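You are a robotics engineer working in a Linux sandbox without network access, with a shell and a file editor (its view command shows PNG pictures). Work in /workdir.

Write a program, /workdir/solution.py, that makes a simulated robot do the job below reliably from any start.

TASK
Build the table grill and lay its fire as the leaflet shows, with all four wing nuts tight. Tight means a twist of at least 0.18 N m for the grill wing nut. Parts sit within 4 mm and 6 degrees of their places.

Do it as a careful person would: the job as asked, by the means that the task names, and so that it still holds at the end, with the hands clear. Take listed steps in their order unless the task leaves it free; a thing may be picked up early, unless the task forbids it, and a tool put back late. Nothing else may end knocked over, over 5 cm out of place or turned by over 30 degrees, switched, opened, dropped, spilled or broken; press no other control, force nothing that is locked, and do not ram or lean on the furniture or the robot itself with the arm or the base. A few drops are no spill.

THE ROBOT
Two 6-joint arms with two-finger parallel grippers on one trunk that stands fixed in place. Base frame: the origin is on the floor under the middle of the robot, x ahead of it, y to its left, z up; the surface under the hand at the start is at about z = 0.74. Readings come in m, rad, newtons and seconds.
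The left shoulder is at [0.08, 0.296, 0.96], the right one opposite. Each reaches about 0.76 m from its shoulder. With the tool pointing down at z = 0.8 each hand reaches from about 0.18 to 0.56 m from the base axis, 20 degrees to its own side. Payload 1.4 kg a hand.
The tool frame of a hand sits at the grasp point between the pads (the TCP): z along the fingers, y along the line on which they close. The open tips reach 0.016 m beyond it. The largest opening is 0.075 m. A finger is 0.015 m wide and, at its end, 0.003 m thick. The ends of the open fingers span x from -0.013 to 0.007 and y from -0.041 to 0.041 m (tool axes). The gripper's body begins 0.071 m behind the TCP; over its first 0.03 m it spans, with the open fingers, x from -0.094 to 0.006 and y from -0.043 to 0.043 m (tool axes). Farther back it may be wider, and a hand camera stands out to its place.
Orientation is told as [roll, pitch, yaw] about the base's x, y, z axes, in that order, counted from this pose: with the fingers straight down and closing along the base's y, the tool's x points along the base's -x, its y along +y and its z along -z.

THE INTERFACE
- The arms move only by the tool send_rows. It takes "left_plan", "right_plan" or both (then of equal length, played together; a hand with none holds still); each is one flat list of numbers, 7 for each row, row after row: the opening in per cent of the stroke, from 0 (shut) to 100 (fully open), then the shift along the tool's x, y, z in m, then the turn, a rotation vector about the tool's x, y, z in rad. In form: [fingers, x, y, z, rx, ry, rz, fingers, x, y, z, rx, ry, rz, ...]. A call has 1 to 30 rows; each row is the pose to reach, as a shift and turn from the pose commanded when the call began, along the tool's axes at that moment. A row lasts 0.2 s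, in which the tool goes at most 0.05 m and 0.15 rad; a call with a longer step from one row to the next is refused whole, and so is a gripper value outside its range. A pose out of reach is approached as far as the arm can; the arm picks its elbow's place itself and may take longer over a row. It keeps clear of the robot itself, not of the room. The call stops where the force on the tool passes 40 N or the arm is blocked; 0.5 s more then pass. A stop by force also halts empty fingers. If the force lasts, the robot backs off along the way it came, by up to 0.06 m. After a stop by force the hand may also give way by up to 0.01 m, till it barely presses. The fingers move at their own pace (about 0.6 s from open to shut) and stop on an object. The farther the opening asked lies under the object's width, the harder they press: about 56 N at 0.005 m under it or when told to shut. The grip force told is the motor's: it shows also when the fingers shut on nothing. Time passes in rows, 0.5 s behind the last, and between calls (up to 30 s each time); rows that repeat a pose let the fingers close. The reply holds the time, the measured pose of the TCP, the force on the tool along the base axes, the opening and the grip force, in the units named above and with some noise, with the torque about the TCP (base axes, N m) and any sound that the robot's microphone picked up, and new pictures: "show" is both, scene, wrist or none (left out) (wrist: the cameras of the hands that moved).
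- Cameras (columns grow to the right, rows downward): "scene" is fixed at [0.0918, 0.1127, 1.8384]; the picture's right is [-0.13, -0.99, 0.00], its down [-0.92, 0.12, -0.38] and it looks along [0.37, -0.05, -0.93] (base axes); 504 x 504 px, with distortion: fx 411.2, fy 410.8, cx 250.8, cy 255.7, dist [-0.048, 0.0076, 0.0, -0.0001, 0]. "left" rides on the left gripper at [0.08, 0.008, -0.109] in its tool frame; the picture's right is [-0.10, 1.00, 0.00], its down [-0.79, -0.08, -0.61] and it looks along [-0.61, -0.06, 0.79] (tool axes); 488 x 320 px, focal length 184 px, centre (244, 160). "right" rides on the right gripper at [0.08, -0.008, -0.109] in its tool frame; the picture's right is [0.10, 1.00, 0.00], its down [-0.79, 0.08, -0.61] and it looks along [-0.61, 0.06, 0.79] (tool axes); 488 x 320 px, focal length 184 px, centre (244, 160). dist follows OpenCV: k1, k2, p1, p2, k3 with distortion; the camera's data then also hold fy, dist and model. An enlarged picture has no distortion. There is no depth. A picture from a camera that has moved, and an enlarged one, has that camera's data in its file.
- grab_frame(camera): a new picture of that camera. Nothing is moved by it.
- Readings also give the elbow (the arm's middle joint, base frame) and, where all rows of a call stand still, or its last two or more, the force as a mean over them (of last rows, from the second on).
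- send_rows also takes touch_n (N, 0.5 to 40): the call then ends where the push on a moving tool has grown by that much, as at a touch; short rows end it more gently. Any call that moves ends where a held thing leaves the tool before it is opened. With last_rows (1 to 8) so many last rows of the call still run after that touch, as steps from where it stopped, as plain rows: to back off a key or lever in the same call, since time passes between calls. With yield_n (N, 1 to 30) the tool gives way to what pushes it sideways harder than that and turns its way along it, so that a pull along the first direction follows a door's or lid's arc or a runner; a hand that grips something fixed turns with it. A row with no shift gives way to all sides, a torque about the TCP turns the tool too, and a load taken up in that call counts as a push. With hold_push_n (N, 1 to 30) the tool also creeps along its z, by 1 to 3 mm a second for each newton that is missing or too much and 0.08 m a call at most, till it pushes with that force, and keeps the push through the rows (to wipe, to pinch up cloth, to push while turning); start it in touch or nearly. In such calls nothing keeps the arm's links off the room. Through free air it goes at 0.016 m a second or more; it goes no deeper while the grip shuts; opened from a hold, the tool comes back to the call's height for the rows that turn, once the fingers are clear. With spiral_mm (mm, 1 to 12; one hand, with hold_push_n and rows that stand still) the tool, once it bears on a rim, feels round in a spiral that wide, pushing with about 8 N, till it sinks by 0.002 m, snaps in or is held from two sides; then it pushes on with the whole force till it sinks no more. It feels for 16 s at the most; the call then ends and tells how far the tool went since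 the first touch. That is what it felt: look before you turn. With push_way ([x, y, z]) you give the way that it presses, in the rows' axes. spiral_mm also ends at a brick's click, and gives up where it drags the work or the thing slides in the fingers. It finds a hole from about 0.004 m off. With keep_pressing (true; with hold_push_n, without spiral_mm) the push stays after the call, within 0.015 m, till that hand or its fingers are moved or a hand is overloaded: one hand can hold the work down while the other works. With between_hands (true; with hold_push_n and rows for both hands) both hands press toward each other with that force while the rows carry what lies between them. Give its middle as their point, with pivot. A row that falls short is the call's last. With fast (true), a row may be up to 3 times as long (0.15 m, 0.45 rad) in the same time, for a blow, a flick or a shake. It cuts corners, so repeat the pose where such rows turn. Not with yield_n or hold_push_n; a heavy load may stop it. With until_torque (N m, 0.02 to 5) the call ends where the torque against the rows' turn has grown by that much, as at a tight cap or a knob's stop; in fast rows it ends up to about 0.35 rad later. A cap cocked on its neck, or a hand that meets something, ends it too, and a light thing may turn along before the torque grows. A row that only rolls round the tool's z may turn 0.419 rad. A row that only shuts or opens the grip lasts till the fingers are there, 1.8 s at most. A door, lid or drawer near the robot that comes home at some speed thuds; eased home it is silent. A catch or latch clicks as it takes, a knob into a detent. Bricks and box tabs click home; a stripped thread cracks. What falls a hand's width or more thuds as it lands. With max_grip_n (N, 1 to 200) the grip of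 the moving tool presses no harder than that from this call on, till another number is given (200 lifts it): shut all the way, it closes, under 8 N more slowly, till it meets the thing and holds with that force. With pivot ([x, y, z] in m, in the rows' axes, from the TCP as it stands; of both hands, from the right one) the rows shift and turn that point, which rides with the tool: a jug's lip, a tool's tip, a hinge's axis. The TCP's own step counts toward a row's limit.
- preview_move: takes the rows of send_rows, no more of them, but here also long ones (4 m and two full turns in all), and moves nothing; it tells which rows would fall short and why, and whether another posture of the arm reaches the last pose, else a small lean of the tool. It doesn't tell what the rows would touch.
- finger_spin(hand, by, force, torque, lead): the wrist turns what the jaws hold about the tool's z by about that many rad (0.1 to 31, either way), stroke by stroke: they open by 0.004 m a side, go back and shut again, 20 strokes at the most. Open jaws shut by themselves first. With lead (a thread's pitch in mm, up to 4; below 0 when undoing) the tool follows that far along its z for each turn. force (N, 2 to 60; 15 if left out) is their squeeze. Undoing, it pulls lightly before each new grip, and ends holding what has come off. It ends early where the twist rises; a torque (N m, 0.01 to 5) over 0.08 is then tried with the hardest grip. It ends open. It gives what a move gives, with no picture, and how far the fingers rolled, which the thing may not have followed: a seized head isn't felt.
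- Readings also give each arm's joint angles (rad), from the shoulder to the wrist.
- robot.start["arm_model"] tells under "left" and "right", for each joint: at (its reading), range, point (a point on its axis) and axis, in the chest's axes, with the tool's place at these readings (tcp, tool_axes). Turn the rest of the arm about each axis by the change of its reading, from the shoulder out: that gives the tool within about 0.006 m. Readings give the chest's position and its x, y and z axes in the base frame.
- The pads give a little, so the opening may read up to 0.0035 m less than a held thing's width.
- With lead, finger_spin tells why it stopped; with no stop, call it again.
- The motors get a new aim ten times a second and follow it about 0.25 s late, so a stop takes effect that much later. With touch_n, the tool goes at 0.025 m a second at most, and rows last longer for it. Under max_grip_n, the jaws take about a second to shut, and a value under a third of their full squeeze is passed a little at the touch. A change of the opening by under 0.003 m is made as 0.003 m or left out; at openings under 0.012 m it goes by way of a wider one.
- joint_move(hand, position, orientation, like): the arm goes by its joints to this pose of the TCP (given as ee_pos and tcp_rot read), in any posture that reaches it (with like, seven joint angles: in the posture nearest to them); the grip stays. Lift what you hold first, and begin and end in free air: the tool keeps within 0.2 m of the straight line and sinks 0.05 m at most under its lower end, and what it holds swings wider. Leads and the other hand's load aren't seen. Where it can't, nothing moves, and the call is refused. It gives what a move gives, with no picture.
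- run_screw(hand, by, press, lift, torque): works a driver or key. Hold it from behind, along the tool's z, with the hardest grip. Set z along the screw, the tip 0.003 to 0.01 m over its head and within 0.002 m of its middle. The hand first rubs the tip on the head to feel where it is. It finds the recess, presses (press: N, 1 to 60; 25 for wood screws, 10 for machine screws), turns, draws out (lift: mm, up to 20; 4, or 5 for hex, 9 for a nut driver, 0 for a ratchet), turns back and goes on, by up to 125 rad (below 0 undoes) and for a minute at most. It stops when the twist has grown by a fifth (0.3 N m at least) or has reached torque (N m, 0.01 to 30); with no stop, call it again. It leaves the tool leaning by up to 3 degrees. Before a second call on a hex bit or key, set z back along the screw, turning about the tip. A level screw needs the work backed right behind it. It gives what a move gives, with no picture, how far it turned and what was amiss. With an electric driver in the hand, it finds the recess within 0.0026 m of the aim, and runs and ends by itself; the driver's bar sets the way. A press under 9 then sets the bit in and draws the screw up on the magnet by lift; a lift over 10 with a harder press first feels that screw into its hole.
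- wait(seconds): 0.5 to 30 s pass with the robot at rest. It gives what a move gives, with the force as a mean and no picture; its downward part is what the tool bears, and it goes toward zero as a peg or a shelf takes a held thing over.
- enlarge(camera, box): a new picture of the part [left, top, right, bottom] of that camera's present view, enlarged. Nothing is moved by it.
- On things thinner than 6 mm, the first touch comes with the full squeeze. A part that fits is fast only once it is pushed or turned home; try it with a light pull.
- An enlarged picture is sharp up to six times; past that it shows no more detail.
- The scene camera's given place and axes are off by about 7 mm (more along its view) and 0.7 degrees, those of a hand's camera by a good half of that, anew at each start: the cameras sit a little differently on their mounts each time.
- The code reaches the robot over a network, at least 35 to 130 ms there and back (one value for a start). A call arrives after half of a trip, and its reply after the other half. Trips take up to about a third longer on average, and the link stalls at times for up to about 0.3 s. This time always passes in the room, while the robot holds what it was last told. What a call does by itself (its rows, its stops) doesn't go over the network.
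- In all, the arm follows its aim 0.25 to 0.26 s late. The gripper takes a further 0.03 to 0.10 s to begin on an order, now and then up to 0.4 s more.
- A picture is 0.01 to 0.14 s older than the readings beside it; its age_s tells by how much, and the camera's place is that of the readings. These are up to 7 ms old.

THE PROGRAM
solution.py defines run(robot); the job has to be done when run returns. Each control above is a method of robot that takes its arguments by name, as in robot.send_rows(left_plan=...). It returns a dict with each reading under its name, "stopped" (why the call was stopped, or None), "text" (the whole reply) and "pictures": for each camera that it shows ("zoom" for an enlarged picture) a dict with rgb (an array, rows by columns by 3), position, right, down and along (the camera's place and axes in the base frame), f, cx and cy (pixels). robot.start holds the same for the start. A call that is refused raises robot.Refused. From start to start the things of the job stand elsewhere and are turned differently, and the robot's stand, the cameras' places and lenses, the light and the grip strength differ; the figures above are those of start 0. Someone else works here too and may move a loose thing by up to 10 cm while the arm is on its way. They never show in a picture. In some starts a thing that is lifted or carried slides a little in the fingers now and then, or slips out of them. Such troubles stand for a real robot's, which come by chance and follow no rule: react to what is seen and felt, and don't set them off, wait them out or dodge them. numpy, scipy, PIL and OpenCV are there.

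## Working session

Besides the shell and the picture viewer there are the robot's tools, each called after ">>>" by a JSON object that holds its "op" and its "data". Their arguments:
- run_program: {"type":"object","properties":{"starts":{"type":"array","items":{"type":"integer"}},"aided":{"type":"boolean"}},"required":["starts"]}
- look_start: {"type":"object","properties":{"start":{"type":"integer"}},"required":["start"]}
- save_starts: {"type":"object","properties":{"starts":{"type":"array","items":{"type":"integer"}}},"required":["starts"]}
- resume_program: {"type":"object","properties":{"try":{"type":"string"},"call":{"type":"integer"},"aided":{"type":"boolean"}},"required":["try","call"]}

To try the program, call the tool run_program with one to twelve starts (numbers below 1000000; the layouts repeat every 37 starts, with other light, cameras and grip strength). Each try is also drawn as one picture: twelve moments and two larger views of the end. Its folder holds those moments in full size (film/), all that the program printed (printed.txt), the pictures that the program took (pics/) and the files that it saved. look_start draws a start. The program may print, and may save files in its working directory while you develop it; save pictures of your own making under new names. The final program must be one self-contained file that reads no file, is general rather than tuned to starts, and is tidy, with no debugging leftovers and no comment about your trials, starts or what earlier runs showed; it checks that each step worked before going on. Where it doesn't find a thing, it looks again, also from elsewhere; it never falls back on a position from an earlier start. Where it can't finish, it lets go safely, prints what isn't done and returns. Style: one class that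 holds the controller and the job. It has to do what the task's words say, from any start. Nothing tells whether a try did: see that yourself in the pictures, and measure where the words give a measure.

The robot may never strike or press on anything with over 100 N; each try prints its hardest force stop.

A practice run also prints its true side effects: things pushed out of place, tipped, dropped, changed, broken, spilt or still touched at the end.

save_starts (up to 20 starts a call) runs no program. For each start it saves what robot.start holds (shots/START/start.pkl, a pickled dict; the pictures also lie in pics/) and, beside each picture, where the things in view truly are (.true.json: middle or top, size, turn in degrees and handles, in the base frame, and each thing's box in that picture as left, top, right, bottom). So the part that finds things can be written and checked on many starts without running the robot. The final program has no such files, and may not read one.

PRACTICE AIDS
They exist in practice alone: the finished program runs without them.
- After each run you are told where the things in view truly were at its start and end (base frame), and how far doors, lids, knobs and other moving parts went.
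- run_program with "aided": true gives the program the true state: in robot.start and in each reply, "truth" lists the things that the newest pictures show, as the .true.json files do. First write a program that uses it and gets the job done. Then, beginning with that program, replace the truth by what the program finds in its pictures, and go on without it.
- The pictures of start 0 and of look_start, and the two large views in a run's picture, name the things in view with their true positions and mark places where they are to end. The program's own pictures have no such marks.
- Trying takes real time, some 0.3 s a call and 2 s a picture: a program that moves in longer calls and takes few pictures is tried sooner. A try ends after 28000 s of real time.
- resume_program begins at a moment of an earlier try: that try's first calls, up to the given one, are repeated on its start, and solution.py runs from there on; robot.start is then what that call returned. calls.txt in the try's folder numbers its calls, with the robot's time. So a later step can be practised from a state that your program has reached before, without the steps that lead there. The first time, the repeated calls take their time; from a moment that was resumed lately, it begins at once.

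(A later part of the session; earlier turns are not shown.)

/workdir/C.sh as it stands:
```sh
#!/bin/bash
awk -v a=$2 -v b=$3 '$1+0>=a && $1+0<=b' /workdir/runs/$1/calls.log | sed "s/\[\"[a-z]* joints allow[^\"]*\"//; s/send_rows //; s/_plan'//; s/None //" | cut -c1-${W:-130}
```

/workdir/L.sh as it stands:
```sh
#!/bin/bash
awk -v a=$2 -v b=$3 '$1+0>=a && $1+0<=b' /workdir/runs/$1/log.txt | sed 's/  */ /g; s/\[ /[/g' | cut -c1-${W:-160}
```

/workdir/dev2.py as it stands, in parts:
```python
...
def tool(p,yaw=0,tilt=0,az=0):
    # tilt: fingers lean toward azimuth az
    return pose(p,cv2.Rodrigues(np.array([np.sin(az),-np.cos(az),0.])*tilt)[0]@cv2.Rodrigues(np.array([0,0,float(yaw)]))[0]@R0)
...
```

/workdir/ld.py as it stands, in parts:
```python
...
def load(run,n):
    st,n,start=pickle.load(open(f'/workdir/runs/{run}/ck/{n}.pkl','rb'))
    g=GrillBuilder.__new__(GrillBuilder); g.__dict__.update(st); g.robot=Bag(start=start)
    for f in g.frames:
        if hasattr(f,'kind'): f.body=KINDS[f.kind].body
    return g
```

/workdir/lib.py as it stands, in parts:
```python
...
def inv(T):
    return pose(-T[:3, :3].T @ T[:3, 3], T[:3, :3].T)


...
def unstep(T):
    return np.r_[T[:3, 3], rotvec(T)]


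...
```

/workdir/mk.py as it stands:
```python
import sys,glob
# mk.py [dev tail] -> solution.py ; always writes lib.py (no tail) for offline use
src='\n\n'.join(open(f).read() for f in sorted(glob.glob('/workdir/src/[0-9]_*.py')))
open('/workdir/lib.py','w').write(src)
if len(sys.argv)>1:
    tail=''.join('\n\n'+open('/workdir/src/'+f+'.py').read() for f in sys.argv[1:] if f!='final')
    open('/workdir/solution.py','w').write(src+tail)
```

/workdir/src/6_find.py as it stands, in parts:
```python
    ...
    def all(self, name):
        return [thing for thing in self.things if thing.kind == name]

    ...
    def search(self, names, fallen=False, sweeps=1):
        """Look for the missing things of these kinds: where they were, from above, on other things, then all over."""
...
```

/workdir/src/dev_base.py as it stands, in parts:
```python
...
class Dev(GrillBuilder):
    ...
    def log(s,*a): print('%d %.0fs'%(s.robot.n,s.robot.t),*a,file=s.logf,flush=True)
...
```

```bash
cd /workdir; cat > E.sh <<'EOF'
#!/bin/bash
# E.sh RUN a b : events between calls
awk -v a=$2 -v b=$3 '$1+0>=a && $1+0<=b' runs/$1/log.txt | grep -E "${P:-TROUBLE|FORGET|ADOPT|DRAG|dragged|STOP|failed|LEFT|LETFALL|PLAN|RELAY|RESULT}" | sed -E "s/  */ /g; s/\[ /[/g; s/RuntimeError//; s/'//g; s/ [0-9]+s / /; s/([0-9]{2,})\.[0-9]? ?\]/\1]/g; s/([0-9]{2,})\.[0-9]? /\1 /g; s/yaws.*lean/L/; s/shift_on, //" | cut -c1-${W:-130} | head -${N:-30}
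EOF
chmod +x E.sh; ./E.sh 058_start13 80 600; echo; N=22 ./E.sh 058_start1 80 600
```

```text
112 RESULT [1.2 0.5 -0.2 -0.3 0.8 -0.7] 
112 PLAN leg 19 left cost 1.8 seat [100 55] pad [0. 0. 44] tilt 22 L 0.00 from [587 286]
125 LETFALL leg 19 lift [592 286 789] on plate [-82 170]
125 FORGET leg 19 [592 286 789]
126 TROUBLE leg (fell) [mount, set_in]
204 ADOPT leg [227 350 747] up 0.00 
204 PLAN leg 22 left cost 1.9 seat [100 55] pad [0. 0. 44] tilt 22 L 0.00 from [588 154]
278 RESULT [-0.4 1. -0.2 0.1 -2.5 0.9] 
278 PLAN leg 20 left cost 1.5 seat [100 -55] pad [0. 0. 44] tilt 15 L 0.00 from [587 242]
324 RESULT [0.1 0.2 -0.3 1.8 -0.4 -3.4] 
324 PLAN leg 21 left cost 1.9 seat [-100 55] pad [0. 0. 44] tilt 22 L 0.00 from [587 198]
395 RESULT [-0.1 1.8 -0.3 3.3 1.5 -1.1] 
395 DRAG leg 34 left [227 350] by [27 11] at [8.8 18 53] lean 17 p 1
396 STOP stopped in row 19 (left hand): the force on the tool passed its limit at 41 N (the readings are from after the stop); the
396 dragged []
396 TROUBLE leg (the left arm was stopped on its way: stopped in row 19 (left hand): the force on the tool passed its limit at 41 
399 DRAG leg 34 left [227 350] by [30 0.] at [8.8 16 50] lean 17 p 1
403 FORGET leg 34 [227 350 748]
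403 dragged []
403 TROUBLE leg (the leg is not where it was) [drag, drag, approach]
421 ADOPT leg [291 272 740] up 1.00 
421 PLAN leg 35 left cost 0.0 seat [-100 -55] pad [0. 0. 44] tilt -0 L 0.00 from [291 272]
464 RESULT [0.3 0.2 -0.2 -1. -2. 2.4] 
470 PLAN bowl 12 left cost 0.0 seat [0. 0.] pad [0. -48 28] tilt 0 L 0.00 from [576 438]
595 set_in failed (the bowl does not go home)

113 RESULT [0.2 0.2 -0.2 -0.9 1.2 -2.1] 
113 PLAN leg 19 left cost 0.1 seat [-100 -55] pad [0. 0. 44] tilt 7 L 0.00 from [541 281]
128 LETFALL leg 19 mid [531 191 853] on plate [76 -121]
128 FORGET leg 19 [531 191 853]
129 TROUBLE leg (fell) [mount, set_in]
137 ADOPT leg [503 238 748] up -0.00 
137 PLAN leg 21 left cost 0.1 seat [-100 -55] pad [0. 0. 44] tilt 7 L 0.00 from [540 193]
194 RESULT [-0.1 0.5 -0.4 4.4 -2.8 4.8] 
194 PLAN leg 20 left cost 0.0 seat [100 55] pad [0. 0. 44] tilt -0 L 0.00 from [540 237]
245 RESULT [-0.3 -0.2 -0.1 -1.2 -3.8 0.8] 
245 PLAN leg 22 left cost 0.1 seat [100 -55] pad [0. 0. 44] tilt -7 L 0.00 from [540 149]
272 RESULT [-0.1 0. -0. 1. 1.4 -0.6] 
272 PLAN leg 34 left cost 2.0 seat table pad [0. 0. 53] tilt -0 L 0.00 from [502 239]
290 TROUBLE leg (the left hand does not get into place) [take, take, grasp, close_in]
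292 PLAN leg 34 left cost 3.0 seat table pad [0. 0. 53] tilt 0 L 0.00 from [502 239]
312 TROUBLE leg (the left hand does not get into place) [take, take, grasp, close_in]
314 PLAN leg 34 left cost 4.0 seat table pad [0. 0. 53] tilt 0 L 0.00 from [502 239]
333 TROUBLE leg (the left hand does not get into place) [take, take, grasp, close_in]
335 PLAN leg 34 left cost 4.8 seat table pad [0. 0. 53] tilt 8 L 0.00 from [502 239]
355 TROUBLE leg (the left hand does not get into place) [take, take, grasp, close_in]
357 PLAN leg 34 left cost 5.8 seat table pad [0. 0. 53] tilt 0 L 0.00 from [502 239]
372 RELAY to [280 -40 740] 150 up 0.00
```

```bash
cd /workdir; W=120 ./L.sh 058_start13 126 204 | grep -E "scan|leg|ADOPT" | head -40;  W=150 ./L.sh 058_start13 380 397; W=170 ./C.sh 058_start13 392 397; ls runs/058_start13/o | awk '$1+0>=126 && $1+0<=204' | tr '\n' ' '; cat mont.py
```

```text
126 132s TROUBLE leg RuntimeError('fell') ['shift_on', 'mount', 'set_in']
128 134s scan [592.3 286.9]
134 136s see leg stand 18 0.55 340 [-0.4 0.1 0.2 -0.7 -0.8 1.2] m0.9
144 142s scan [592.3 286.9]
150 149s see leg stand 18 0.57 334 [-0.2 0.2 0.2 -0.5 -0.7 0.4] m0.8
150 149s scan [600. 180.]
156 152s see leg stand 18 0.58 399 [-0.3 -0.4 -0.7 -0.8 -0.6 0.2] m1.4
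156 152s scan [600. 460.]
162 157s scan [420. 180.]
168 163s see leg stand 18 0.58 200 [0.4 -0.7 -0.5 -1.1 1.1 -1.5] m2.0
168 163s scan [587.9 220.2]
174 169s see leg stand 18 0.56 361 [-0.4 -0.2 -0.7 -1.1 -1.3 1.1] m1.3
174 169s scan [576.1 437.9]
180 177s scan [454.5 156.9]
186 188s see leg stand 18 0.58 170 [0.3 -0.6 -0.2 -0.5 0.4 -0.7] m1.6
186 188s scan [420. 460.]
192 197s scan [250. 180.]
198 202s scan [250. 460.]
204 206s ADOPT leg [227.3 350.1 747.8] up 0.00 
204 206s see leg 34 0.65 52 [-0. -0.2 -0.5 -4.8 -0. -0.4] m0.1
204 206s PLAN leg 22 left cost 1.9 seat [100. 55.] pad [0. 0. 44.] tilt 22 yaws 1 -73 36 36 lean 0.00 from [588.3 154.3]
383 308s see leg 21 0.71 88 [0. -0. 0. -0.3 0.5 -0.2] m0.2
383 308s see plate 10 0.67 775 [0.2 -0.5 -0.2 -1.4 0.4 0.7] m0.6
383 308s lower [-0.4 0.2 9. ] -> [1.8 0.8 9.9 1.2 -3.9 -0.7] F2 
388 310s see leg 21 0.70 79 [-0. -0. 0.1 -0.4 0.5 0.5] m0.2
388 310s see plate 10 0.66 768 [0.7 -0.7 0. -0.5 0.7 -0.8] m1.1
388 310s lower [-0. -0. -2.] -> [2.3 0.6 -0. 0.7 -6.3 1.1] F3 
395 314s see plate 10 0.69 888 [-0.6 0.5 0.2 0.5 -0.3 2.4] m0.7
395 314s see leg 21 0.83 99 [-0.2 -0.6 -0.4 3.4 1.5 -2.1] m0.6
395 314s sitting [('leg', 0.83, True)]
395 314s RESULT [-0.1 1.8 -0.3 3.3 1.5 -1.1] 
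395 314s == CHECKPOINT piece leg real 409 cpu 58
395 314s DRAG leg 34 left [227.4 350.5] by [27.7 11.5] at [8.8 18.2 53.7] lean 17 p 1
396 335s STOP stopped in row 19 (left hand): the force on the tool passed its limit at 41 N (the readings are from after the stop); the commanded pose
396 335s dragged []
396 335s TROUBLE leg RuntimeError('the left arm was stopped on its way: stopped in row 19 (left hand): the force on the tool passed its limit at 41 N 
396 334.6 {'left: 19} stopped in row 19 (left hand): the force on the tool passed its limit at 41 N (the readings are from after the stop); the commanded pose is now the 
397 335.4 joint_move {'hand': 'left'} [-2.3, -1.2, 0.5] [0.05, -0.15, 0.02] 0.0043 56.8 ['stops so far: 1, the hardest at 41 N']
0134.jpg 0150.jpg 0156.jpg 0162.jpg 0168.jpg 0174.jpg 0180.jpg 0186.jpg 0192.jpg 0198.jpg 0204.jpg import sys, cv2, numpy as np
# usage: mont.py out cols scale files...
out, cols, sc = sys.argv[1], int(sys.argv[2]), float(sys.argv[3])
ims=[cv2.imread(f) for f in sys.argv[4:]]
names=sys.argv[4:]
ims=[cv2.resize(i,None,fx=sc,fy=sc,interpolation=cv2.INTER_CUBIC if sc>1 else cv2.INTER_AREA) for i in ims]
h=max(i.shape[0] for i in ims); w=max(i.shape[1] for i in ims)
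rows=(len(ims)+cols-1)//cols
M=np.zeros((rows*h,cols*w,3),np.uint8)
for k,i in enumerate(ims):
    r,c=divmod(k,cols); M[r*h:r*h+i.shape[0],c*w:c*w+i.shape[1]]=i
    cv2.putText(M,names[k].split('/')[-1][:-4],(c*w+3,r*h+12),0,0.4,(0,255,255),1)
cv2.imwrite(out,M)
```

```bash
cd /workdir; r=runs/058_start13; python3 mont.py v/b.jpg 2 0.5 $r/o/0134.jpg $r/o/0204.jpg $r/o/0395.jpg $r/o/0403.jpg; python3 -c "
import cv2; print(cv2.imread('v/b.jpg').shape)"; cat ld.py
```

```text
(568, 924, 3)
import sys,pickle; sys.path.insert(0,'/workdir')
import importlib, numpy as np, subprocess
subprocess.run(['python3','/workdir/mk.py'],capture_output=True)
import lib
from lib import *
np.set_printoptions(precision=1,suppress=True,linewidth=200)
def load(run,n):
    st,n,start=pickle.load(open(f'/workdir/runs/{run}/ck/{n}.pkl','rb'))
    g=GrillBuilder.__new__(GrillBuilder); g.__dict__.update(st); g.robot=Bag(start=start)
    for f in g.frames:
        if hasattr(f,'kind'): f.body=KINDS[f.kind].body
    return g
```

View /workdir/v/b.jpg

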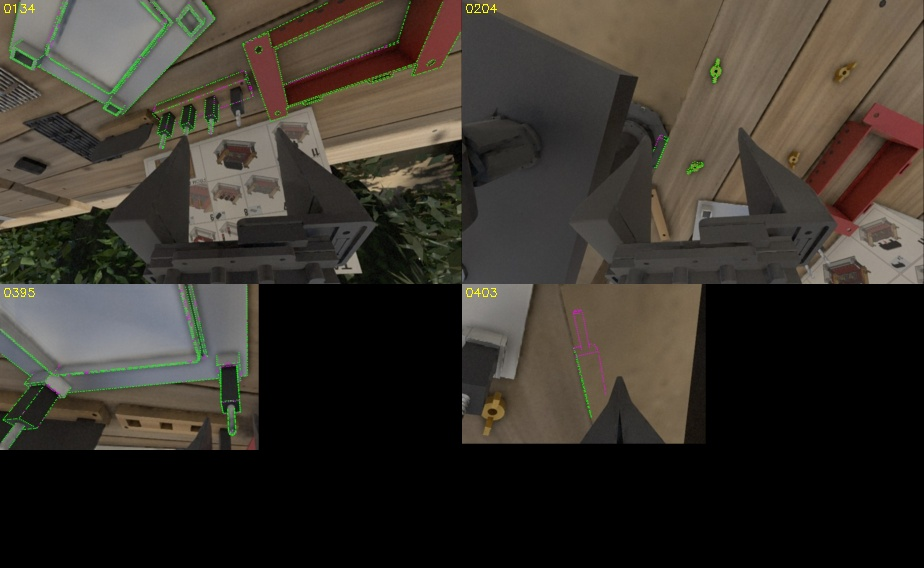

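```bash
cd /workdir; W=130 ./L.sh 058_start1 276 290 | grep -v "CHECK"; N=40 ./E.sh 058_start1 372 2100 | grep -v RESULT | cut -c1-100; r=runs/058_start1; ls $r/o | awk '$1+0>=276 && $1+0<=290' | tr '\n' ' '
```

```text
276 247s see leg 34 0.81 124 [0.3 -0.3 -0.2 -1.2 0.1 0.9] m0.2
278 248s see leg 34 0.79 132 [0.1 0.1 -0.9 1.5 -0.5 -0.3] m0.7
280 250s see leg 34 0.75 147 [0.1 0.1 -0.1 1. 0.2 0.1] m0.2
282 251s see leg 34 0.77 144 [0.3 -0.4 -0.2 0. 0.4 1.2] m0.4
283 252s see nudge [-0.1 -0.8 3.9] -> [-0.1 -0.9 4.3] [-1.1 -7.7 13.4 -13.6 1.4 0.1]
285 253s see nudge [-0.1 -0.8 4.2] -> [-0.1 -0.7 4.3] [-0.9 -6.8 12.9 -13.7 2.5 0.6]
286 254s see nudge [-0.1 -0.7 4.3] -> [-0.1 -0.4 3.9] [0.8 2. -2.2 2. -0.6 -0.8]
287 255s see nudge [-0.1 -0.4 3.9] -> [-0.1 -1.2 3.9] [-1.2 -1.3 2.1 -1.7 -2. -5.8]
289 257s see nudge [-0.1 -1.1 3.8] -> [-0.1 -0.4 3.5] [0.1 1.3 -0.3 0.3 3.8 0.8]
290 257s see nudge [-0.1 -0.4 3.5] -> [-0.1 -0.8 4.4] [-2.3 -10. 16.2 -16.6 3.4 0.8]
290 257s TROUBLE leg RuntimeError('the left hand does not get into place') ['shift_on', 'take', 'take', 'grasp', 'close_in']
372 RELAY to [280 -40 740] 150 up 0.00
379 PLAN leg 34 right cost 9.6 seat table pad [2.6 0. 54] tilt 30 L 0.00 from [253 -24]
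390 RELAY to [360 -240 740] -90 up 1.00
398 PLAN leg 34 right cost 0.0 seat [-100 55] pad [0. 0. 44] tilt 0 L 0.00 from [357 -239]
437 PLAN bowl 12 left cost 0.1 seat [0. 0.] pad [0. 48 28] tilt 8 L 0.00 from [535 492]
531 set_in failed (the bowl does not go home)
571 PLAN handle 23 left cost 0.6 seat [-100 0.] pad [0. 0. 9.] tilt 0 L 0.00 from [279 197]
589 LETFALL handle 23 top [380 42 857] on plate [-78 15]
589 FORGET handle 23 [380 42 857]
590 TROUBLE handle (fell) [mount, set_in]
640 ADOPT handle [380 40 810] up 1.00 lodged
640 PLAN handle 35 left cost 0.3 seat [-100 0.] pad [0. 0. 9.] tilt 0 L 0.00 from [380 40]
682 PLAN handle 24 right cost 0.6 seat table pad [0. 0. 9.] tilt -0 L 0.00 from [241 8.8]
700 RELAY to [240 0. 740] 0 up 1.00
708 PLAN handle 24 left cost 0.5 seat [100 0.] pad [0. 0. 9.] tilt 0 L 0.00 from [240 0.7]
757 PLAN nut 30 left cost 0.8 seat [-100 -55] pad [0. 0. 12] tilt -0 L 0.00 from [258 351]
770 LETFALL nut 30 mid [339 261 863] on plate [140 58]
770 FORGET nut 30 [339 261 863]
771 TROUBLE nut (fell) [mount, set_in]
779 ADOPT nut [341 261 740] up 1.00 
779 PLAN nut 31 left cost 0.8 seat [-100 -55] pad [0. 0. 12] tilt 0 L 0.00 from [364 352]
823 PLAN nut 28 left cost 0.6 seat [100 55] pad [0. 0. 8.] tilt -0 L 0.00 from [304 388]
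846 PLAN nut 29 left cost 0.6 seat [100 -55] pad [0. 0. 8.] tilt 0 L 0.00 from [395 305]
879 PLAN nut 36 left cost 0.9 seat [-100 55] pad [0. 0. 8.] tilt -8 L 0.00 from [341 261]
908 PLAN grate 14 right cost 2.5 seat table pad [0. -18 12] tilt 15 L 0.00 from [528 -172]
921 RELAY to [396 96 811] -1 up 1.00
928 PLAN grate 14 left cost 1.6 seat [0. 0.] pad [0. 18 12] tilt 0 L 0.00 from [395 95]
981 PLAN log 25 right cost 1.9 seat [0. 0.] pad [0. 0. 15] tilt 22 L 0.00 from [296 -277]
993 LETFALL log 25 top [404 101 859] on plate [-18 -8.4]
993 FORGET log 25 [404 101 859]
994 TROUBLE log (fell) [mount, set_in]
0276.jpg 0278.jpg 0280.jpg 0282.jpg 
```

```bash
cd /workdir; N=24 ./E.sh 058_start1 994 2100 | grep -v RESULT | cut -c1-100; echo; N=20 ./E.sh 058_start19 3500 4300 | cut -c1-100; grep -n LETFALL runs/058_start19/log.txt | cut -c1-100; ls runs/058_start1/o | awk '$1+0>=1030 && $1+0<=1060' | tr '\n' ' '
```

```text
994 TROUBLE log (fell) [mount, set_in]
1057 ADOPT log [419 177 780] up 0.92 lodged
1057 FORGET log 37 [425 179 782]
1057 TROUBLE log (no grip brings the log to its place) [give_up_on]
1176 PLAN log 26 right cost 0.9 seat table pad [0. 0. 15] tilt -8 L 0.00 from [615 -306]
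1191 RELAY to [240 20 740] -90 up 1.00
1198 PLAN log 26 left cost 0.1 seat [0. 0.] pad [0. 0. 15] tilt 8 L 0.00 from [240 20]
1302 PLAN log 27 right cost 1.3 seat table pad [0. 0. 15] tilt -22 L 0.00 from [212 -298]
1314 RELAY to [240 20 740] 90 up 1.00
1321 PLAN log 27 right cost 0.1 seat [-52 0.] pad [0. 0. 15] tilt 8 L 0.00 from [238 16]
1495 set_in failed (the log does not go in)
1660 set_in failed (the log does not go in)
1660 TROUBLE log (the log does not go in) [mount, set_in, set_in, set_in, enter]
1661 RELAY to [240 20 740] 90 up 1.00
1715 ADOPT log [407 63 777] up 1.00 lodged
1715 FORGET log 38 [407 63 776]
1715 TROUBLE log (no grip brings the log to its place) [give_up_on]
1765 ADOPT log [406 63 776] up 1.00 lodged
1765 FORGET log 39 [406 63 776]
1765 TROUBLE log (no grip brings the log to its place) [give_up_on]
1815 ADOPT log [407 63 774] up 1.00 lodged
1815 FORGET log 40 [406 63 775]
1815 TROUBLE log (no grip brings the log to its place) [give_up_on]

3531 PLAN log 32 right cost 2.1 seat [52 0.] pad [0. 0. 15] tilt 22 L 0.00 from [542 -313]
3765 set_in failed (the log does not go in)
3818 set_in failed (the right arm cannot reach its aim)
3818 TROUBLE log (the right arm cannot reach its aim) [mount, set_in, set_in, set_in, enter, hover, 
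3819 RELAY to [320 -140 740] 0 up 1.00
3941 PLAN log 27 left cost 0.1 seat [0. 0.] pad [0. 0. 15] tilt 8 L 0.00 from [317 -59]
4002 RESULT [-0.1 -1.5 0.7 0.5 -4.8 -2.8] 
4002 PLAN log 32 left cost 0.6 seat [-52 0.] pad [0. 0. 15] tilt -0 L 0.00 from [298 -149]
4106 set_in failed (the log does not go in)
4201 set_in failed (the log does not go in)
4201 TROUBLE log (the log does not go in) [mount, set_in, set_in, set_in, enter]
4202 RELAY to [320 -60 740] 180 up 1.00
4254 ADOPT log [374 138 783] up 0.95 lodged
4254 PLAN log 47 left cost 2.8 seat [-52 0.] pad [0. 0. 15] tilt 5 L 0.00 from [374 138]
4257 FORGET log 47 [374 138 784]
4257 TROUBLE log (the log is not where it was) [mount, take, take, approach]
128:211 265s LETFALL pan 13 top [379.5 203.  788.8] on plate [-22.9  12.1]
812:1143 1420s LETFALL leg 15 top [453.3 106.5 857.1] on plate [84.7 71.2]
1258:1741 1838s LETFALL nut 20 mid [478.  262.9 809.6] on plate [-67.1 119.3]
2234:3413 3527s LETFALL log 33 top [391.8 115.3 884.4] on plate [66.7 13.2]
1031.jpg 1038.jpg 1045.jpg 1051.jpg 1057.jpg 
```

```bash
cd /workdir; N=42 W=118 ./E.sh 058_start21 60 2300 | grep -v RESULT
```

```text
74 PLAN pan 15 left cost 0.0 seat [0. 0.] pad [0. -39 12] tilt 0 L 0.00 from [365 502]
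86 FORGET pan 15 [363 501 780]
86 TROUBLE pan (the pan slipped out of the fingers) [mount, take, take, withdraw, move, move, drive, send, send, call]
95 ADOPT pan [374 496 756] up -1.00 
95 DRAG pan 34 left [374 496] by [-18 7.7] at [-0.8 50 0. ] lean 0 p 1
112 ADOPT pan [351 507 756] up -1.00 
112 dragged [(array([-22.9, 10]), -2)]
112 FORGET pan 35 [351 507 756]
112 TROUBLE pan (no grip brings the pan to its place) [give_up_on]
120 ADOPT pan [351 507 755] up -1.00 
120 FORGET pan 36 [351 507 756]
120 TROUBLE pan (no grip brings the pan to its place) [give_up_on]
128 ADOPT pan [351 506 738] up 1.00 
128 PLAN pan 37 left cost 0.0 seat [0. 0.] pad [0. -39 12] tilt -0 L 0.00 from [351 507]
187 PLAN leg 22 left cost 0.8 seat [100 55] pad [0. 0. 44] tilt 15 L 0.00 from [582 270]
203 LETFALL leg 22 mid [563 173 848] on plate [-61 138]
203 FORGET leg 22 [563 173 848]
204 TROUBLE leg (fell) [mount, set_in]
254 ADOPT leg [521 119 757] up -0.06 lodged
254 PLAN leg 21 left cost 1.3 seat [100 55] pad [0. 0. 44] tilt 15 L 0.00 from [582 227]
268 TROUBLE leg (the left hand does not get into place) [mount, take, take, grasp, close_in]
270 PLAN leg 19 left cost 1.9 seat [100 55] pad [0. 0. 44] tilt 23 L 0.00 from [581 139]
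338 set_in failed (the leg does not go home)
437 set_in failed (the leg does not go home)
437 TROUBLE leg (the leg does not go home) [mount, set_in, set_in, set_in]
438 RELAY to [540 420 740] 150 up 1.00
445 PLAN leg 19 left cost 0.7 seat [100 55] pad [0. 0. 44] tilt 15 L 0.00 from [541 419]
578 set_in failed (the leg does not go home)
625 set_in failed (the leg does not go home)
625 TROUBLE leg (the leg does not go home) [mount, set_in, set_in, set_in]
626 RELAY to [380 -40 740] 0 up 1.00
633 PLAN leg 19 right cost 1.8 seat [100 55] pad [0. 0. 44] tilt 23 L 0.00 from [381 -40]
643 FORGET leg 19 [382 -40 781]
643 TROUBLE leg (the leg slipped out of the fingers) [mount, take, take, withdraw, move, move, drive, send, send, call
652 ADOPT leg [375 -34 748] up 0.00 
652 PLAN leg 20 left cost 2.0 seat table pad [0. 0. 44] tilt 15 L 0.00 from [582 184]
670 RELAY to [320 40 740] 0 up 1.00
677 PLAN leg 20 left cost 0.7 seat [100 55] pad [0. 0. 44] tilt 15 L 0.00 from [321 40]
872 set_in failed (the leg does not go in)
907 PLAN leg 21 left cost 1.3 seat [100 -55] pad [0. 0. 44] tilt 14 L 0.00 from [579 229]
```

```bash
cd /workdir; export P="TROUBLE|ADOPT|DRAG|dragged|STOP|failed|LETFALL|FORGET"; N=22 W=100 ./E.sh 058_start21 907 2300; echo; N=14 W=110 ./E.sh 058_start11 100 2300 | grep -v "(fell)"; echo; N=40 W=100 ./E.sh 058_start20 100 3300| grep -v "(fell)"
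```

```text
1148 set_in failed (the leg does not go in)
1375 set_in failed (the leg does not go in)
1375 TROUBLE leg (the leg does not go in) [mount, set_in, set_in, set_in, enter]
1386 FORGET leg 21 [370 78 740]
1386 TROUBLE leg (the leg is not where it was) [mount, take, take, approach]
1394 ADOPT leg [223 20 748] up -0.00 
1397 FORGET leg 38 [521 121 757]
1397 TROUBLE leg (the leg is not where it was) [take, take, approach]
1447 ADOPT leg [363 68 747] up 1.00 lodged
1656 FORGET leg 40 [229 22 748]
1656 TROUBLE leg (the leg is not where it was) [take, take, approach]
1709 ADOPT leg [524 115 752] up 0.02 lodged
1730 FORGET leg 42 [323 58 740]
1730 TROUBLE leg (the leg is not where it was) [mount, take, take, approach]
1738 ADOPT leg [324 61 748] up -0.00 
1930 LETFALL handle 24 top [429 36 858] on plate [78 6.3]
1930 FORGET handle 24 [429 36 858]
1931 TROUBLE handle (fell) [mount, set_in]
1983 ADOPT handle [428 37 811] up 1.00 lodged
2105 LETFALL nut 28 mid [404 212 861] on plate [-97 -19]
2105 FORGET nut 28 [404 212 861]
2106 TROUBLE nut (fell) [mount, set_in]

159 LETFALL leg 19 lift [300 37 780] on plate [-70 -112]
159 FORGET leg 19 [300 37 780]
169 FORGET lighter 32 [275 69 740]
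169 ADOPT leg [308 41 748] up 0.00 
532 LETFALL handle 23 mid [329 -27 854] on plate [-4. -86]
532 FORGET handle 23 [329 -27 854]
541 ADOPT handle [318 -37 739] up 1.00 
805 LETFALL nut 28 top [451 -106 854] on plate [83 30]
805 FORGET nut 28 [451 -106 854]
864 ADOPT nut [431 -4. 761] up -0.60 lodged
942 DRAG nut 36 left [431 -3.6] by [-21 21] at [4. 0.6 -9.5] lean 6 p 0

101 FORGET pan 15 [275 324 824]
101 set_in failed (the pan slipped out of the fingers)
101 TROUBLE pan (the pan slipped out of the fingers) [mount, set_in, set_in, set_in, travel, drive, 
110 FORGET nut 28 [320 262 740]
110 FORGET nut 30 [326 330 740]
110 ADOPT pan [297 319 755] up -1.00 
110 DRAG pan 34 left [297 319] by [0. 50] at [-85 25 -0. ] lean 0 p 0
118 STOP stopped in row 11 (left hand): the force on the tool passed its limit at 40 N (the readings
127 FORGET nut 27 [315 475 740]
127 ADOPT pan [277 393 740] up 1.00 
127 ADOPT nut [320 262 740] up 1.00 
127 ADOPT nut [327 328 740] up 1.00 
127 dragged [(array([-19.9, 74]), 14)]
247 LETFALL leg 21 lift [280 37 781] on plate [-84 -118]
247 FORGET leg 21 [280 37 781]
257 ADOPT leg [286 19 748] up 0.00 
263 ADOPT nut [321 521 740] up 1.00 
595 set_in failed (the bowl does not go home)
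664 LETFALL handle 24 mid [367 63 878] on plate [-106 -30]
664 FORGET handle 24 [367 63 878]
711 ADOPT handle [365 63 810] up 1.00 lodged
858 LETFALL nut 29 top [447 -116 855] on plate [78 39]
858 FORGET nut 29 [447 -116 855]
908 ADOPT nut [388 -52 757] up -0.61 lodged
908 DRAG nut 41 right [388 -52] by [18 -7.7] at [12 9.3 1.9] lean 6 p 1
1031 dragged []
1182 ADOPT nut [406 -55 759] up -0.61 lodged
1188 FORGET nut 42 [405 -56 762]
1188 TROUBLE nut (the nut is not where it was) [take, take, approach]
1450 ADOPT nut [407 -55 761] up -0.67 lodged
1454 FORGET nut 43 [407 -56 760]
1454 TROUBLE nut (the nut is not where it was) [take, take, approach]
1785 TROUBLE nut (the nut is not found) []
2047 ADOPT nut [407 -55 761] up -0.67 lodged
2051 FORGET nut 44 [407 -55 760]
2051 TROUBLE nut (the nut is not where it was) [take, take, approach]
2308 ADOPT nut [466 -134 829] up 1.00 lodged
```

```bash
cd /workdir; P="lower|held|forced|anchor|ANCHOR" N=34 W=110 ./E.sh 058_start21 254 440; echo; P="lower|held|anchor|ANCHOR|RELAY" N=14 W=110 ./E.sh 058_start21 907 1150; P="anchor|ANCHOR|RELAY|see" N=8 ./E.sh 058_start21 1376 1386; r=runs/058_start21; python3 mont.py v/b.jpg 3 0.5 $(ls $r/o/* | awk -F/ '$4+0>=256 && $4+0<=262' | head -1) $(ls $r/o/* | awk -F/ '$4+0>=330 && $4+0<=338' | tail -1) $(ls $r/o/* | awk -F/ '$4+0>=1140 && $4+0<=1148' | tail -1)
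```

```text
289 forced [0. 0. 1.] z 820 off [-0.2 -0.6 -3.6] F [0.5, -0.2, -3.3] w 15 59.7
290 forced [0. 0. 2.5] z 833 off [5.1 -1.6 10] F [2.1, -1.2, -1.7] w 15 60.3
292 held [-2.2 -0.1 -1.3 0.9 -27 -10] w15.2
318 lower [0. 0. 9.] -> [-0.9 -0.2 8.7 3.1 18 -6.1] F-0 
323 lower [-0. -0. -2.] -> [-0. -0.3 8.2 2. 12 -4.8] F8 
328 lower [-0. -0. -7.] -> [-0.2 -0.2 5.1 7.9 36 -6.5] F10 
333 lower [-0. -0. -14] -> [-3. -0. 4.8 14 102 -6.6] F11 
338 lower [-0. -0. -25] -> [-2.9 -0.3 10 21 128 -4. ] F16 
364 lower [0. 0. 9.] -> [1.3 -0.5 17 2. -2. -7. ] F5 
382 lower [-0.8 0.3 9. ] -> [0.7 -0.6 16 -1.2 -5.6 0.3] F5 
400 lower [-1.3 0.7 9. ] -> [0.9 -0.5 16 -6. -9.1 -0.4] F4 
417 lower [-1.8 0.8 9. ] -> [-1.2 -0.3 13 -0.6 -0.5 -1.9] F6 
422 lower [-0. -0. -2.] -> [-0.9 -0.4 13 1.5 -4. -7.8] F12 
427 lower [-0. -0. -7.] -> [-1. -0.4 13 6.1 -5.9 -6.4] F12 
432 lower [-0. -0. -14] -> [-0.6 -0.5 13 10 -9.8 -5.2] F16 
437 lower [-0. -0. -25] -> [0.1 -0.5 9.6 19 25 2.2] F21 

922 held [-1.5 -0. 0.5 -0.4 -9.3 -1.4] w4.2
924 anchor moved [-2.2 -1.5 0.4]
950 lower [0. 0. 9.] -> [12 -8.4 44 -12 -88 -5. ] F19 
972 lower [-3. 3. 13] -> [14 -8.6 44 -29 -51 -2. ] F19 
994 lower [-3. 3. 13] -> [14 -9.5 44 -40 -47 -2. ] F20 
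1016 lower [-3. 3. 13] -> [13 -10 44 -42 -39 -2.1] F20 
1038 lower [-3. 3. 13] -> [12 -10 44 -48 -40 -2.3] F18 
1060 lower [-3. 3. 13] -> [3.5 -11 44 -43 -25 -7.1] F21 
1082 lower [-3. 3. 13] -> [3.5 -11 45 -32 -39 -19] F22 
1104 lower [-3. 3. 13] -> [4.8 -12 45 -36 -42 -12] F22 
1126 lower [-3. 3. 13] -> [3.8 -11 43 -36 -50 -10] F22 
1148 lower [-3. 3. 13] -> [15 -11 43 -51 -137 5.9] F19 
1376 RELAY to [420 80 740] 0 up 1.00
1379 see leg 21 0.57 170 [0. 0.1 -0. -0.5 -0.5 0. ] m0.4
1386 see leg 21 0.32 119 [1.6 8.7 -1.3 5.4 4.3 40] m2.3
```

View /workdir/v/b.jpg

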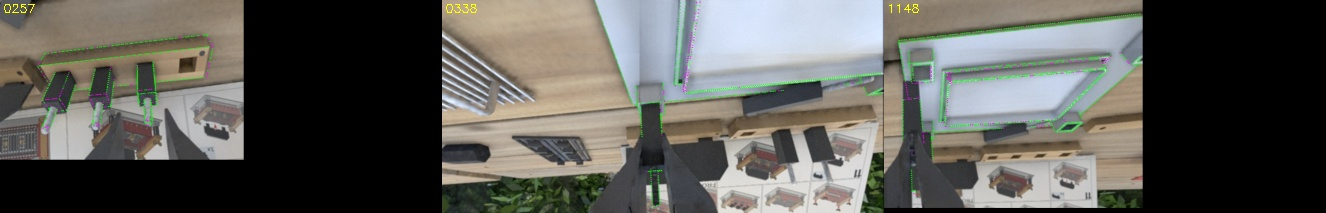

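```bash
cd /workdir; ls runs/058_start21/ck | sort -n | tr '\n' ' '; cat > t51.py <<'EOF'
from ld import *
for n in sys.argv[2:]:
    g=load(sys.argv[1],n); a=g.arms[0]
    print(n,'cam',unstep(inv(a.mount)@a.camera.place)*1000,'tool',unstep(a.tool.place)*1000,'base',unstep(inv(a.foot)@a.base.place)*1000,'plate',g.plate.place[:3,3]*1000,'stand',g.all('leg stand')[0].place[:3,3]*1000)
EOF
python3 t51.py 058_start21 $(ls runs/058_start21/ck | sort -n | sed 's/.pkl//' | head -9) | sed 's/  */ /g'; P="see (leg stand|plate)" N=60 W=28 ./E.sh 058_start21 0 300 | awk '{printf "%s:%s=%s ", $1, substr($3,1,1), ($3=="leg"?$6:$5)}'
```

```text
74.pkl 95.pkl 112.pkl 120.pkl 128.pkl 187.pkl 204.pkl 254.pkl 270.pkl 445.pkl 633.pkl 652.pkl 677.pkl 907.pkl 1383.pkl 1394.pkl 1447.pkl 1571.pkl 1592.pkl 1610.pkl 1653.pkl 1709.pkl 1726.pkl 1738.pkl 1758.pkl 1798.pkl 1843.pkl 1909.pkl 1931.pkl 1983.pkl 2035.pkl 2094.pkl 2106.pkl 2114.pkl 2161.pkl 2198.pkl 2227.pkl 2248.pkl 2251.pkl 74 cam [-0.4 -2. -1. 4.7 -3. -2.9] tool [ -1.8 -0.2 -1.1 0.5 -5.9 -18.3] base [-0.6 -0.9 -0.8 0.8 -4.5 -0.6] plate [424. 113.9 740. ] stand [582.6 204.6 740. ]
95 cam [-0.4 -2. -1. 4.7 -2.9 -2.9] tool [ -1.7 -0.2 -2.2 -0.1 -6. -20.4] base [ 0.4 -0.4 -1.2 1. -9.8 -0.9] plate [423.3 113.7 740. ] stand [581.8 204.6 740. ]
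112 cam [-0.4 -2. -1. 4.7 -2.9 -2.9] tool [ -1.6 -0.3 -2.4 -0.3 -5.4 -20.3] base [ 0.5 -0.4 -0.9 1.1 -10. -0.9] plate [423.2 113.7 740. ] stand [581.7 204.7 740. ]
120 cam [-0.4 -2. -1. 4.7 -2.9 -2.9] tool [ -1.7 -0.3 -2.5 -0.2 -5.7 -20. ] base [ 0.5 -0.5 -1. 1.2 -10.3 -0.9] plate [423.2 113.8 740. ] stand [581.7 204.7 740. ]
128 cam [-0.4 -2. -1. 4.7 -2.9 -2.9] tool [ -1.7 -0.4 -2.5 -0. -5.9 -19.8] base [ 0.5 -0.6 -1. 1.5 -10.5 -0.8] plate [423.2 113.8 740. ] stand [581.7 204.7 740. ]
187 cam [-0.3 -2. -1. 4.6 -3.2 -2.6] tool [ -1.5 -0.2 -2.9 1. -5.9 -20.5] base [ 0.6 -0.7 -1.5 1.5 -10.3 -0.9] plate [423.1 114. 740.1] stand [581.6 204.8 740. ]
204 cam [-0.3 -2. -1. 4.3 -3.1 -2.6] tool [ -1.4 -0.2 -2.4 1.1 -4.8 -20.3] base [ 0.5 -0.8 -1.8 1.4 -10.3 -1. ] plate [423.1 114. 740.1] stand [581.8 204.9 740. ]
254 cam [-0.3 -2. -1. 4.3 -3.1 -2.6] tool [ -1.4 -0.1 -2.7 1.3 -5. -21.4] base [ 0.8 -1.2 -0.9 1.1 -11.3 -0.9] plate [423.8 114.1 740.2] stand [582.1 205.2 740. ]
270 cam [-0.3 -2. -1. 4.3 -3.1 -2.6] tool [ -1.2 -0.1 -2.7 1.3 -4.5 -21.4] base [ 0.7 -1.2 -0.9 0.9 -11. -0.9] plate [423.8 114.1 740.2] stand [582.1 205.2 739.9]
13:p=0.86 13:l=0.65 27:p=0.80 33:p=0.66 39:p=0.79 54:p=0.76 57:p=0.66 61:p=0.69 68:p=0.78 68:l=0.52 74:p=0.77 74:l=0.59 148:p=0.85 153:p=0.80 160:p=0.78 165:p=0.78 170:p=0.75 175:p=0.81 180:p=0.78 187:p=0.73 190:l=0.57 192:l=0.57 194:l=0.57 212:p=0.68 212:l=0.51 228:p=0.68 228:l=0.54 234:p=0.72 234:l=0.54 240:p=0.71 240:l=0.60 254:p=0.68 254:l=0.54 257:l=0.58 259:l=0.55 261:l=0.55 276:l=0.48 278:l=0.50 283:l=0.47 298:p=0.72 
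```

```bash
cd /workdir; r=runs/058_start21; python3 mont.py v/b.jpg 2 0.75 $r/o/0323.jpg $r/o/0400.jpg $r/o/0427.jpg $r/o/0922.jpg; P="lower|held|forced" N=30 W=90 ./E.sh 058_start21 445 925 | awk 'NR<=9 || NR>=22';  P="forced|held" ./E.sh 058_start21 907 925; P="lower|RESULT" N=12 W=90 ./E.sh 058_start21 1540 1850
```

```text
457 held [0.8 -0.1 0.7 2.1 -12 -0.1] w14.8
473 lower [0. 0. 9.] -> [0.5 -0.2 16 -1.2 1. -1.3] F2 
493 lower [-0.3 0.1 9. ] -> [0.8 -0.6 16 -0.8 -6.5 3.3] F4 
508 lower [-0.8 0.5 9. ] -> [0.2 -0.8 15 -0.2 -2.2 -3.7] F4 
518 lower [-0.9 0.8 9. ] -> [0.5 -1.1 16 -4.5 -7.8 -1.1] F0 
538 lower [-1. 1.7 9. ] -> [0.7 0.5 15 -1.6 -5.1 6. ] F2 
558 lower [-1.9 1.3 9. ] -> [-0.9 1.3 15 1.1 -0. 4.8] F2 
563 lower [-0. -0. -2.] -> [-1. 1. 15 1.5 -0.5 3.8] F7 
568 lower [-0. -0. -7.] -> [-0.9 1. 15 1.3 -1. 2.9] F8 
748 lower [-0.7 0.7 9. ] -> [0.1 0.2 16 -0.4 -6.4 -8.4] F3 
766 lower [-0.8 0.3 9. ] -> [1.6 -1.7 16 -3.7 -10 -4.4] F4 
781 lower [-1.5 1.6 9. ] -> [0.6 -1.3 16 -4. -10 0.8] F5 
798 lower [-2.3 2.2 9. ] -> [0.7 0.2 16 -5.5 -11 0.7] F3 
816 lower [-2.3 1.8 9. ] -> [-0.1 0.4 16 -5.6 -12 -4.2] F6 
836 lower [-2.4 2.1 9. ] -> [1. 0.1 16 -6.4 -12 -2.1] F6 
852 lower [-3. 1.6 9. ] -> [-0.4 -0.2 16 -7.2 -13 -2.8] F2 
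872 lower [-2.3 1.9 9. ] -> [-0.7 0.9 16 -2.8 -8.8 -0.5] F2 
895 lower [0. 0. 9.] -> [2.5 -0.8 11 -1.9 -7.5 -1.6] F2 
920 forced [0. 0. 1.] z 829 off [1.2 -0.2 3.2] F [-8.2, 0.0, -3.2] w 4.2 60.4
922 held [-1.5 -0. 0.5 -0.4 -9.3 -1.4] w4.2
1542 lower [-0.9 -0.4 9. ] -> [3.9 1.6 17 15 -36 2.6] F6 
1554 lower [-3. -1. 9.] -> [-1.5 0.8 17 8.7 -2.2 -0.8] F4 
1564 lower [-2.3 -1.9 9. ] -> [0.7 -0.5 11 2.7 -4. -1. ] F1 
1567 lower [-0. -0. -2.] -> [0.7 0.1 -0.1 2.7 -3.8 -3.1] F2 
1571 RESULT [-0.3 0.2 -0.3 -0.5 2.7 0.9] 
1641 lower [0. 0. 9.] -> [1.5 0. 6.9 1.9 -2.5 -0.2] F0 
1646 lower [-0. -0. -2.] -> [1.5 0. -0.8 0.8 -2.3 -1.3] F2 
1653 RESULT [-1. -0.2 -0.4 -0.8 3.2 -2.7] 
1781 lower [0. 0. 9.] -> [-2.2 0.4 17 -6.1 -7.1 -0.3] F7 
1792 lower [1.3 -0.2 9. ] -> [-0.1 -0.7 8.5 -3.4 0.2 -0.7] F2 
1794 lower [-0. -0. -2.] -> [0.1 -0.8 -0.1 -6.1 -7.9 -0.5] F2 
1798 RESULT [0. 0.3 -0.3 2.9 -2.7 2.9] 
```

View /workdir/v/b.jpg

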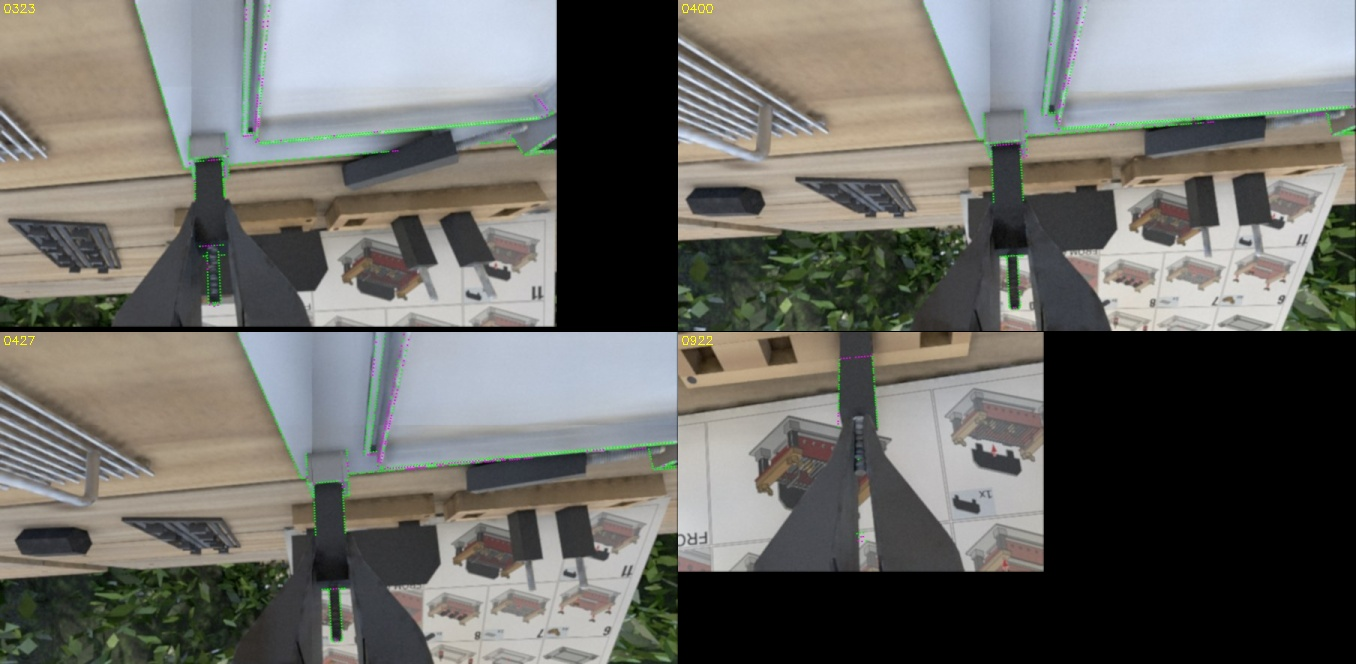

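```bash
cd /workdir; cat > t52.py <<'EOF'
import glob,re,sys,numpy as np,collections
kind=sys.argv[1]; lead=float(sys.argv[2]); pat=sys.argv[3:]
for f in sorted(sum([glob.glob(f'runs/{p}*/log.txt') for p in pat],[])):
    cur=None; out=[]
    for l in open(f):
        if ' PLAN ' in l: cur=l.split()[3]; first=True; (cur==kind and 'table' not in l) and out.append([])
        if cur==kind and ' lower ' in l and out:
            a,b=[np.array(x.split(),float) for x in re.findall(r'\[([^\]]*)\]',l)[:2]]
            if a[2]>float(lead)-21 and a[2]>0 and (a[:2].any() or not out[-1]): out[-1].append(b[2])
    if any(out): print(f[5:-8],' | '.join(' '.join('%.1f'%z if z>lead-4 else '%.0f'%z for z in o[:7]) for o in out if o))
EOF
python3 t52.py leg 18 052 056 058; python3 t52.py nut 11 052 056
```

```text
052_start10 12 | 14 | 10 | 16.9 16.7 16.7 16.7 16.5 12
052_start17 7 | 17.5 17.6 11 | 17.2 9 | 17.8 17.9 17.8 9
052_start18 16.4 16.2 16.5 16.6 11 | 11 | 18.0 11 | 9
052_start23 10 | 8 | 10 | 8 | 12
052_start6 8 | 17.7 18.3 18.3 10 | 14 | 10
056_start14 9 | 10 | 10 | 9
056_start17 15.8 18.2 17.9 18.1 17.9 18.0 18.1 | 11 | 17.2 17.0 12 | 9
056_start18 19.5 11 | 11 | 12 | 16.7 8
056_start3 9 | 18.1 9 | 18.3 18.7 18.5 9 | 14
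056_start4 17.8 17.7 11 | 17.0 10 | 16.9 9 | 10
056_start5 9 | 11 | 18.5 9 | 9
056_start7 14 | 10 | 17.4 17.6 13 | 9
056_start9 17.2 17.5 10 | 17.0 16.8 16.9 13 | 10 | 11
058_start1 16.6 8 | 17.9 10 | 10 | 10
058_start11 11 | 18.3 18.5 14 | 11 | 10
058_start13 17.4 10 | 10 | 18.0 10 | 9
058_start19 16.4 17.0 17.1 13 | 10 | 17.0 16.9 17.7 12 | 17.4 8
058_start20 9 | 8 | 10 | 10
058_start21 9 16.9 16.9 14 | 16.4 16.1 15.9 16.0 15.9 15.8 | 16.5 16.5 16.5 16.6 16.4 16.5 16.3 | 44.7 44.5 44.4 44.3 44.2 44.9 45.3 | 17.7 17.7 17.7 17.7 17.5 17.5 17.8 | 7 | 17.7 8
058_start5 4 | 11 | 10 | 9
058_start9 17.3 12 | 10 | 9 | 9
052_start10 6 | 3 | 7.4 | 5
052_start17 7 | 5 | 12.2 11.7 11.4 6 | 7.3
052_start18 7 | 6 | 13.7 8.5 | 6
052_start23 6 | 7 | 6 | 7
052_start6 6 | 6 | 7 | 12.8 7.7
056_start14 6 | 7 | 5 | 6
056_start18 7.4 | 5 | 5 | 4
056_start3 12.0 7 | 6 | 6 | 6
056_start4 7 | 7 | 7 | 7.1
056_start7 10.5 8.2 | 7.2 | 6 | 7.6
```

```bash
cd /workdir; cat > t53.py <<'EOF'
import glob,re,sys,numpy as np
np.set_printoptions(precision=1,suppress=True)
R=[]
for f in sorted(glob.glob('runs/05[268]*/log.txt')):
    cur=None
    for l in open(f):
        if ' PLAN ' in l:
            cur=l.split()[3]; Z=[]; m=re.search(r'tilt (\S+) yaws (\S+) (\S+)',l); tilt,yaw=np.radians([float(m[1]),float(m[3])])
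        if cur=='leg' and ' lower ' in l:
            a,b=[np.array(x.split(),float) for x in re.findall(r'\[([^\]]*)\]',l)[:2]]
            if 15<b[2]<20: Z.append(b[2])
            elif b[2]<14.5 and a[2]>0:
                along=b[:2]@(np.cos(yaw),np.sin(yaw)); acr=b[:2]@(-np.sin(yaw),np.cos(yaw))
                R.append((np.tan(.45+tilt)*(18-np.median(Z)) if Z else np.nan,along,acr,np.degrees(tilt))); cur=None
R=np.array(R); ok=np.isfinite(R[:,0]); print(len(R),R[:,1:3].mean(0),R[:,1:3].std(0),np.corrcoef(R[ok,0],R[ok,1])[0,1]); print(R[ok][np.argsort(R[ok,0])].T)
EOF
python3 t53.py | tr -s ' ' | tr -d '\n' | sed 's/\] \[/\n/g'
```

```text
86 [ 0.7 -0.2
0.6 0.4] 0.5733935107074323[[-1. -0.4 -0.4 -0.2 -0.1 -0.1 -0. 0. 0. 0. 0.1 0.1 0.2 0.2 0.2 0.2 0.3 0.3 0.3 0.4 0.4 0.5 0.5 0.5 0.5 0.5 0.6 0.6 0.7 0.9 1. 1.3
-2.3 1. -0.1 1.1 0.6 0.8 0.4 0.7 2. 0.5 0.8 0.7 0.7 1.4 0.5 0.7 -1. 0.6 0.9 1.1 1. 0.6 1. 1.5 1. 0.9 1.1 0.6 0.8 1.3 0.6 2.5
 0.2 0.1 -0.1 -0.2 -0.7 -0.1 -0.5 -0.5 0.2 -0.4 -0.4 -0.1 -0.5 -0.2 -0.4 0.4 0.1 -0.4 -0.7 -0.2 -0.4 -0.2 0.2 -0. -0.2 0.1 0.1 -0.3 0.5 0.2 -0. -0.8
 7. 22. 15. -0. -7. 8. -7. -0. 22. -0. 0. 0. 1. 15. 0. 0. 0. 0. -0. 0. 0. 0. 0. -0. -0. 0. 0. -0. 22. 7. 7. 15. ]]
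```

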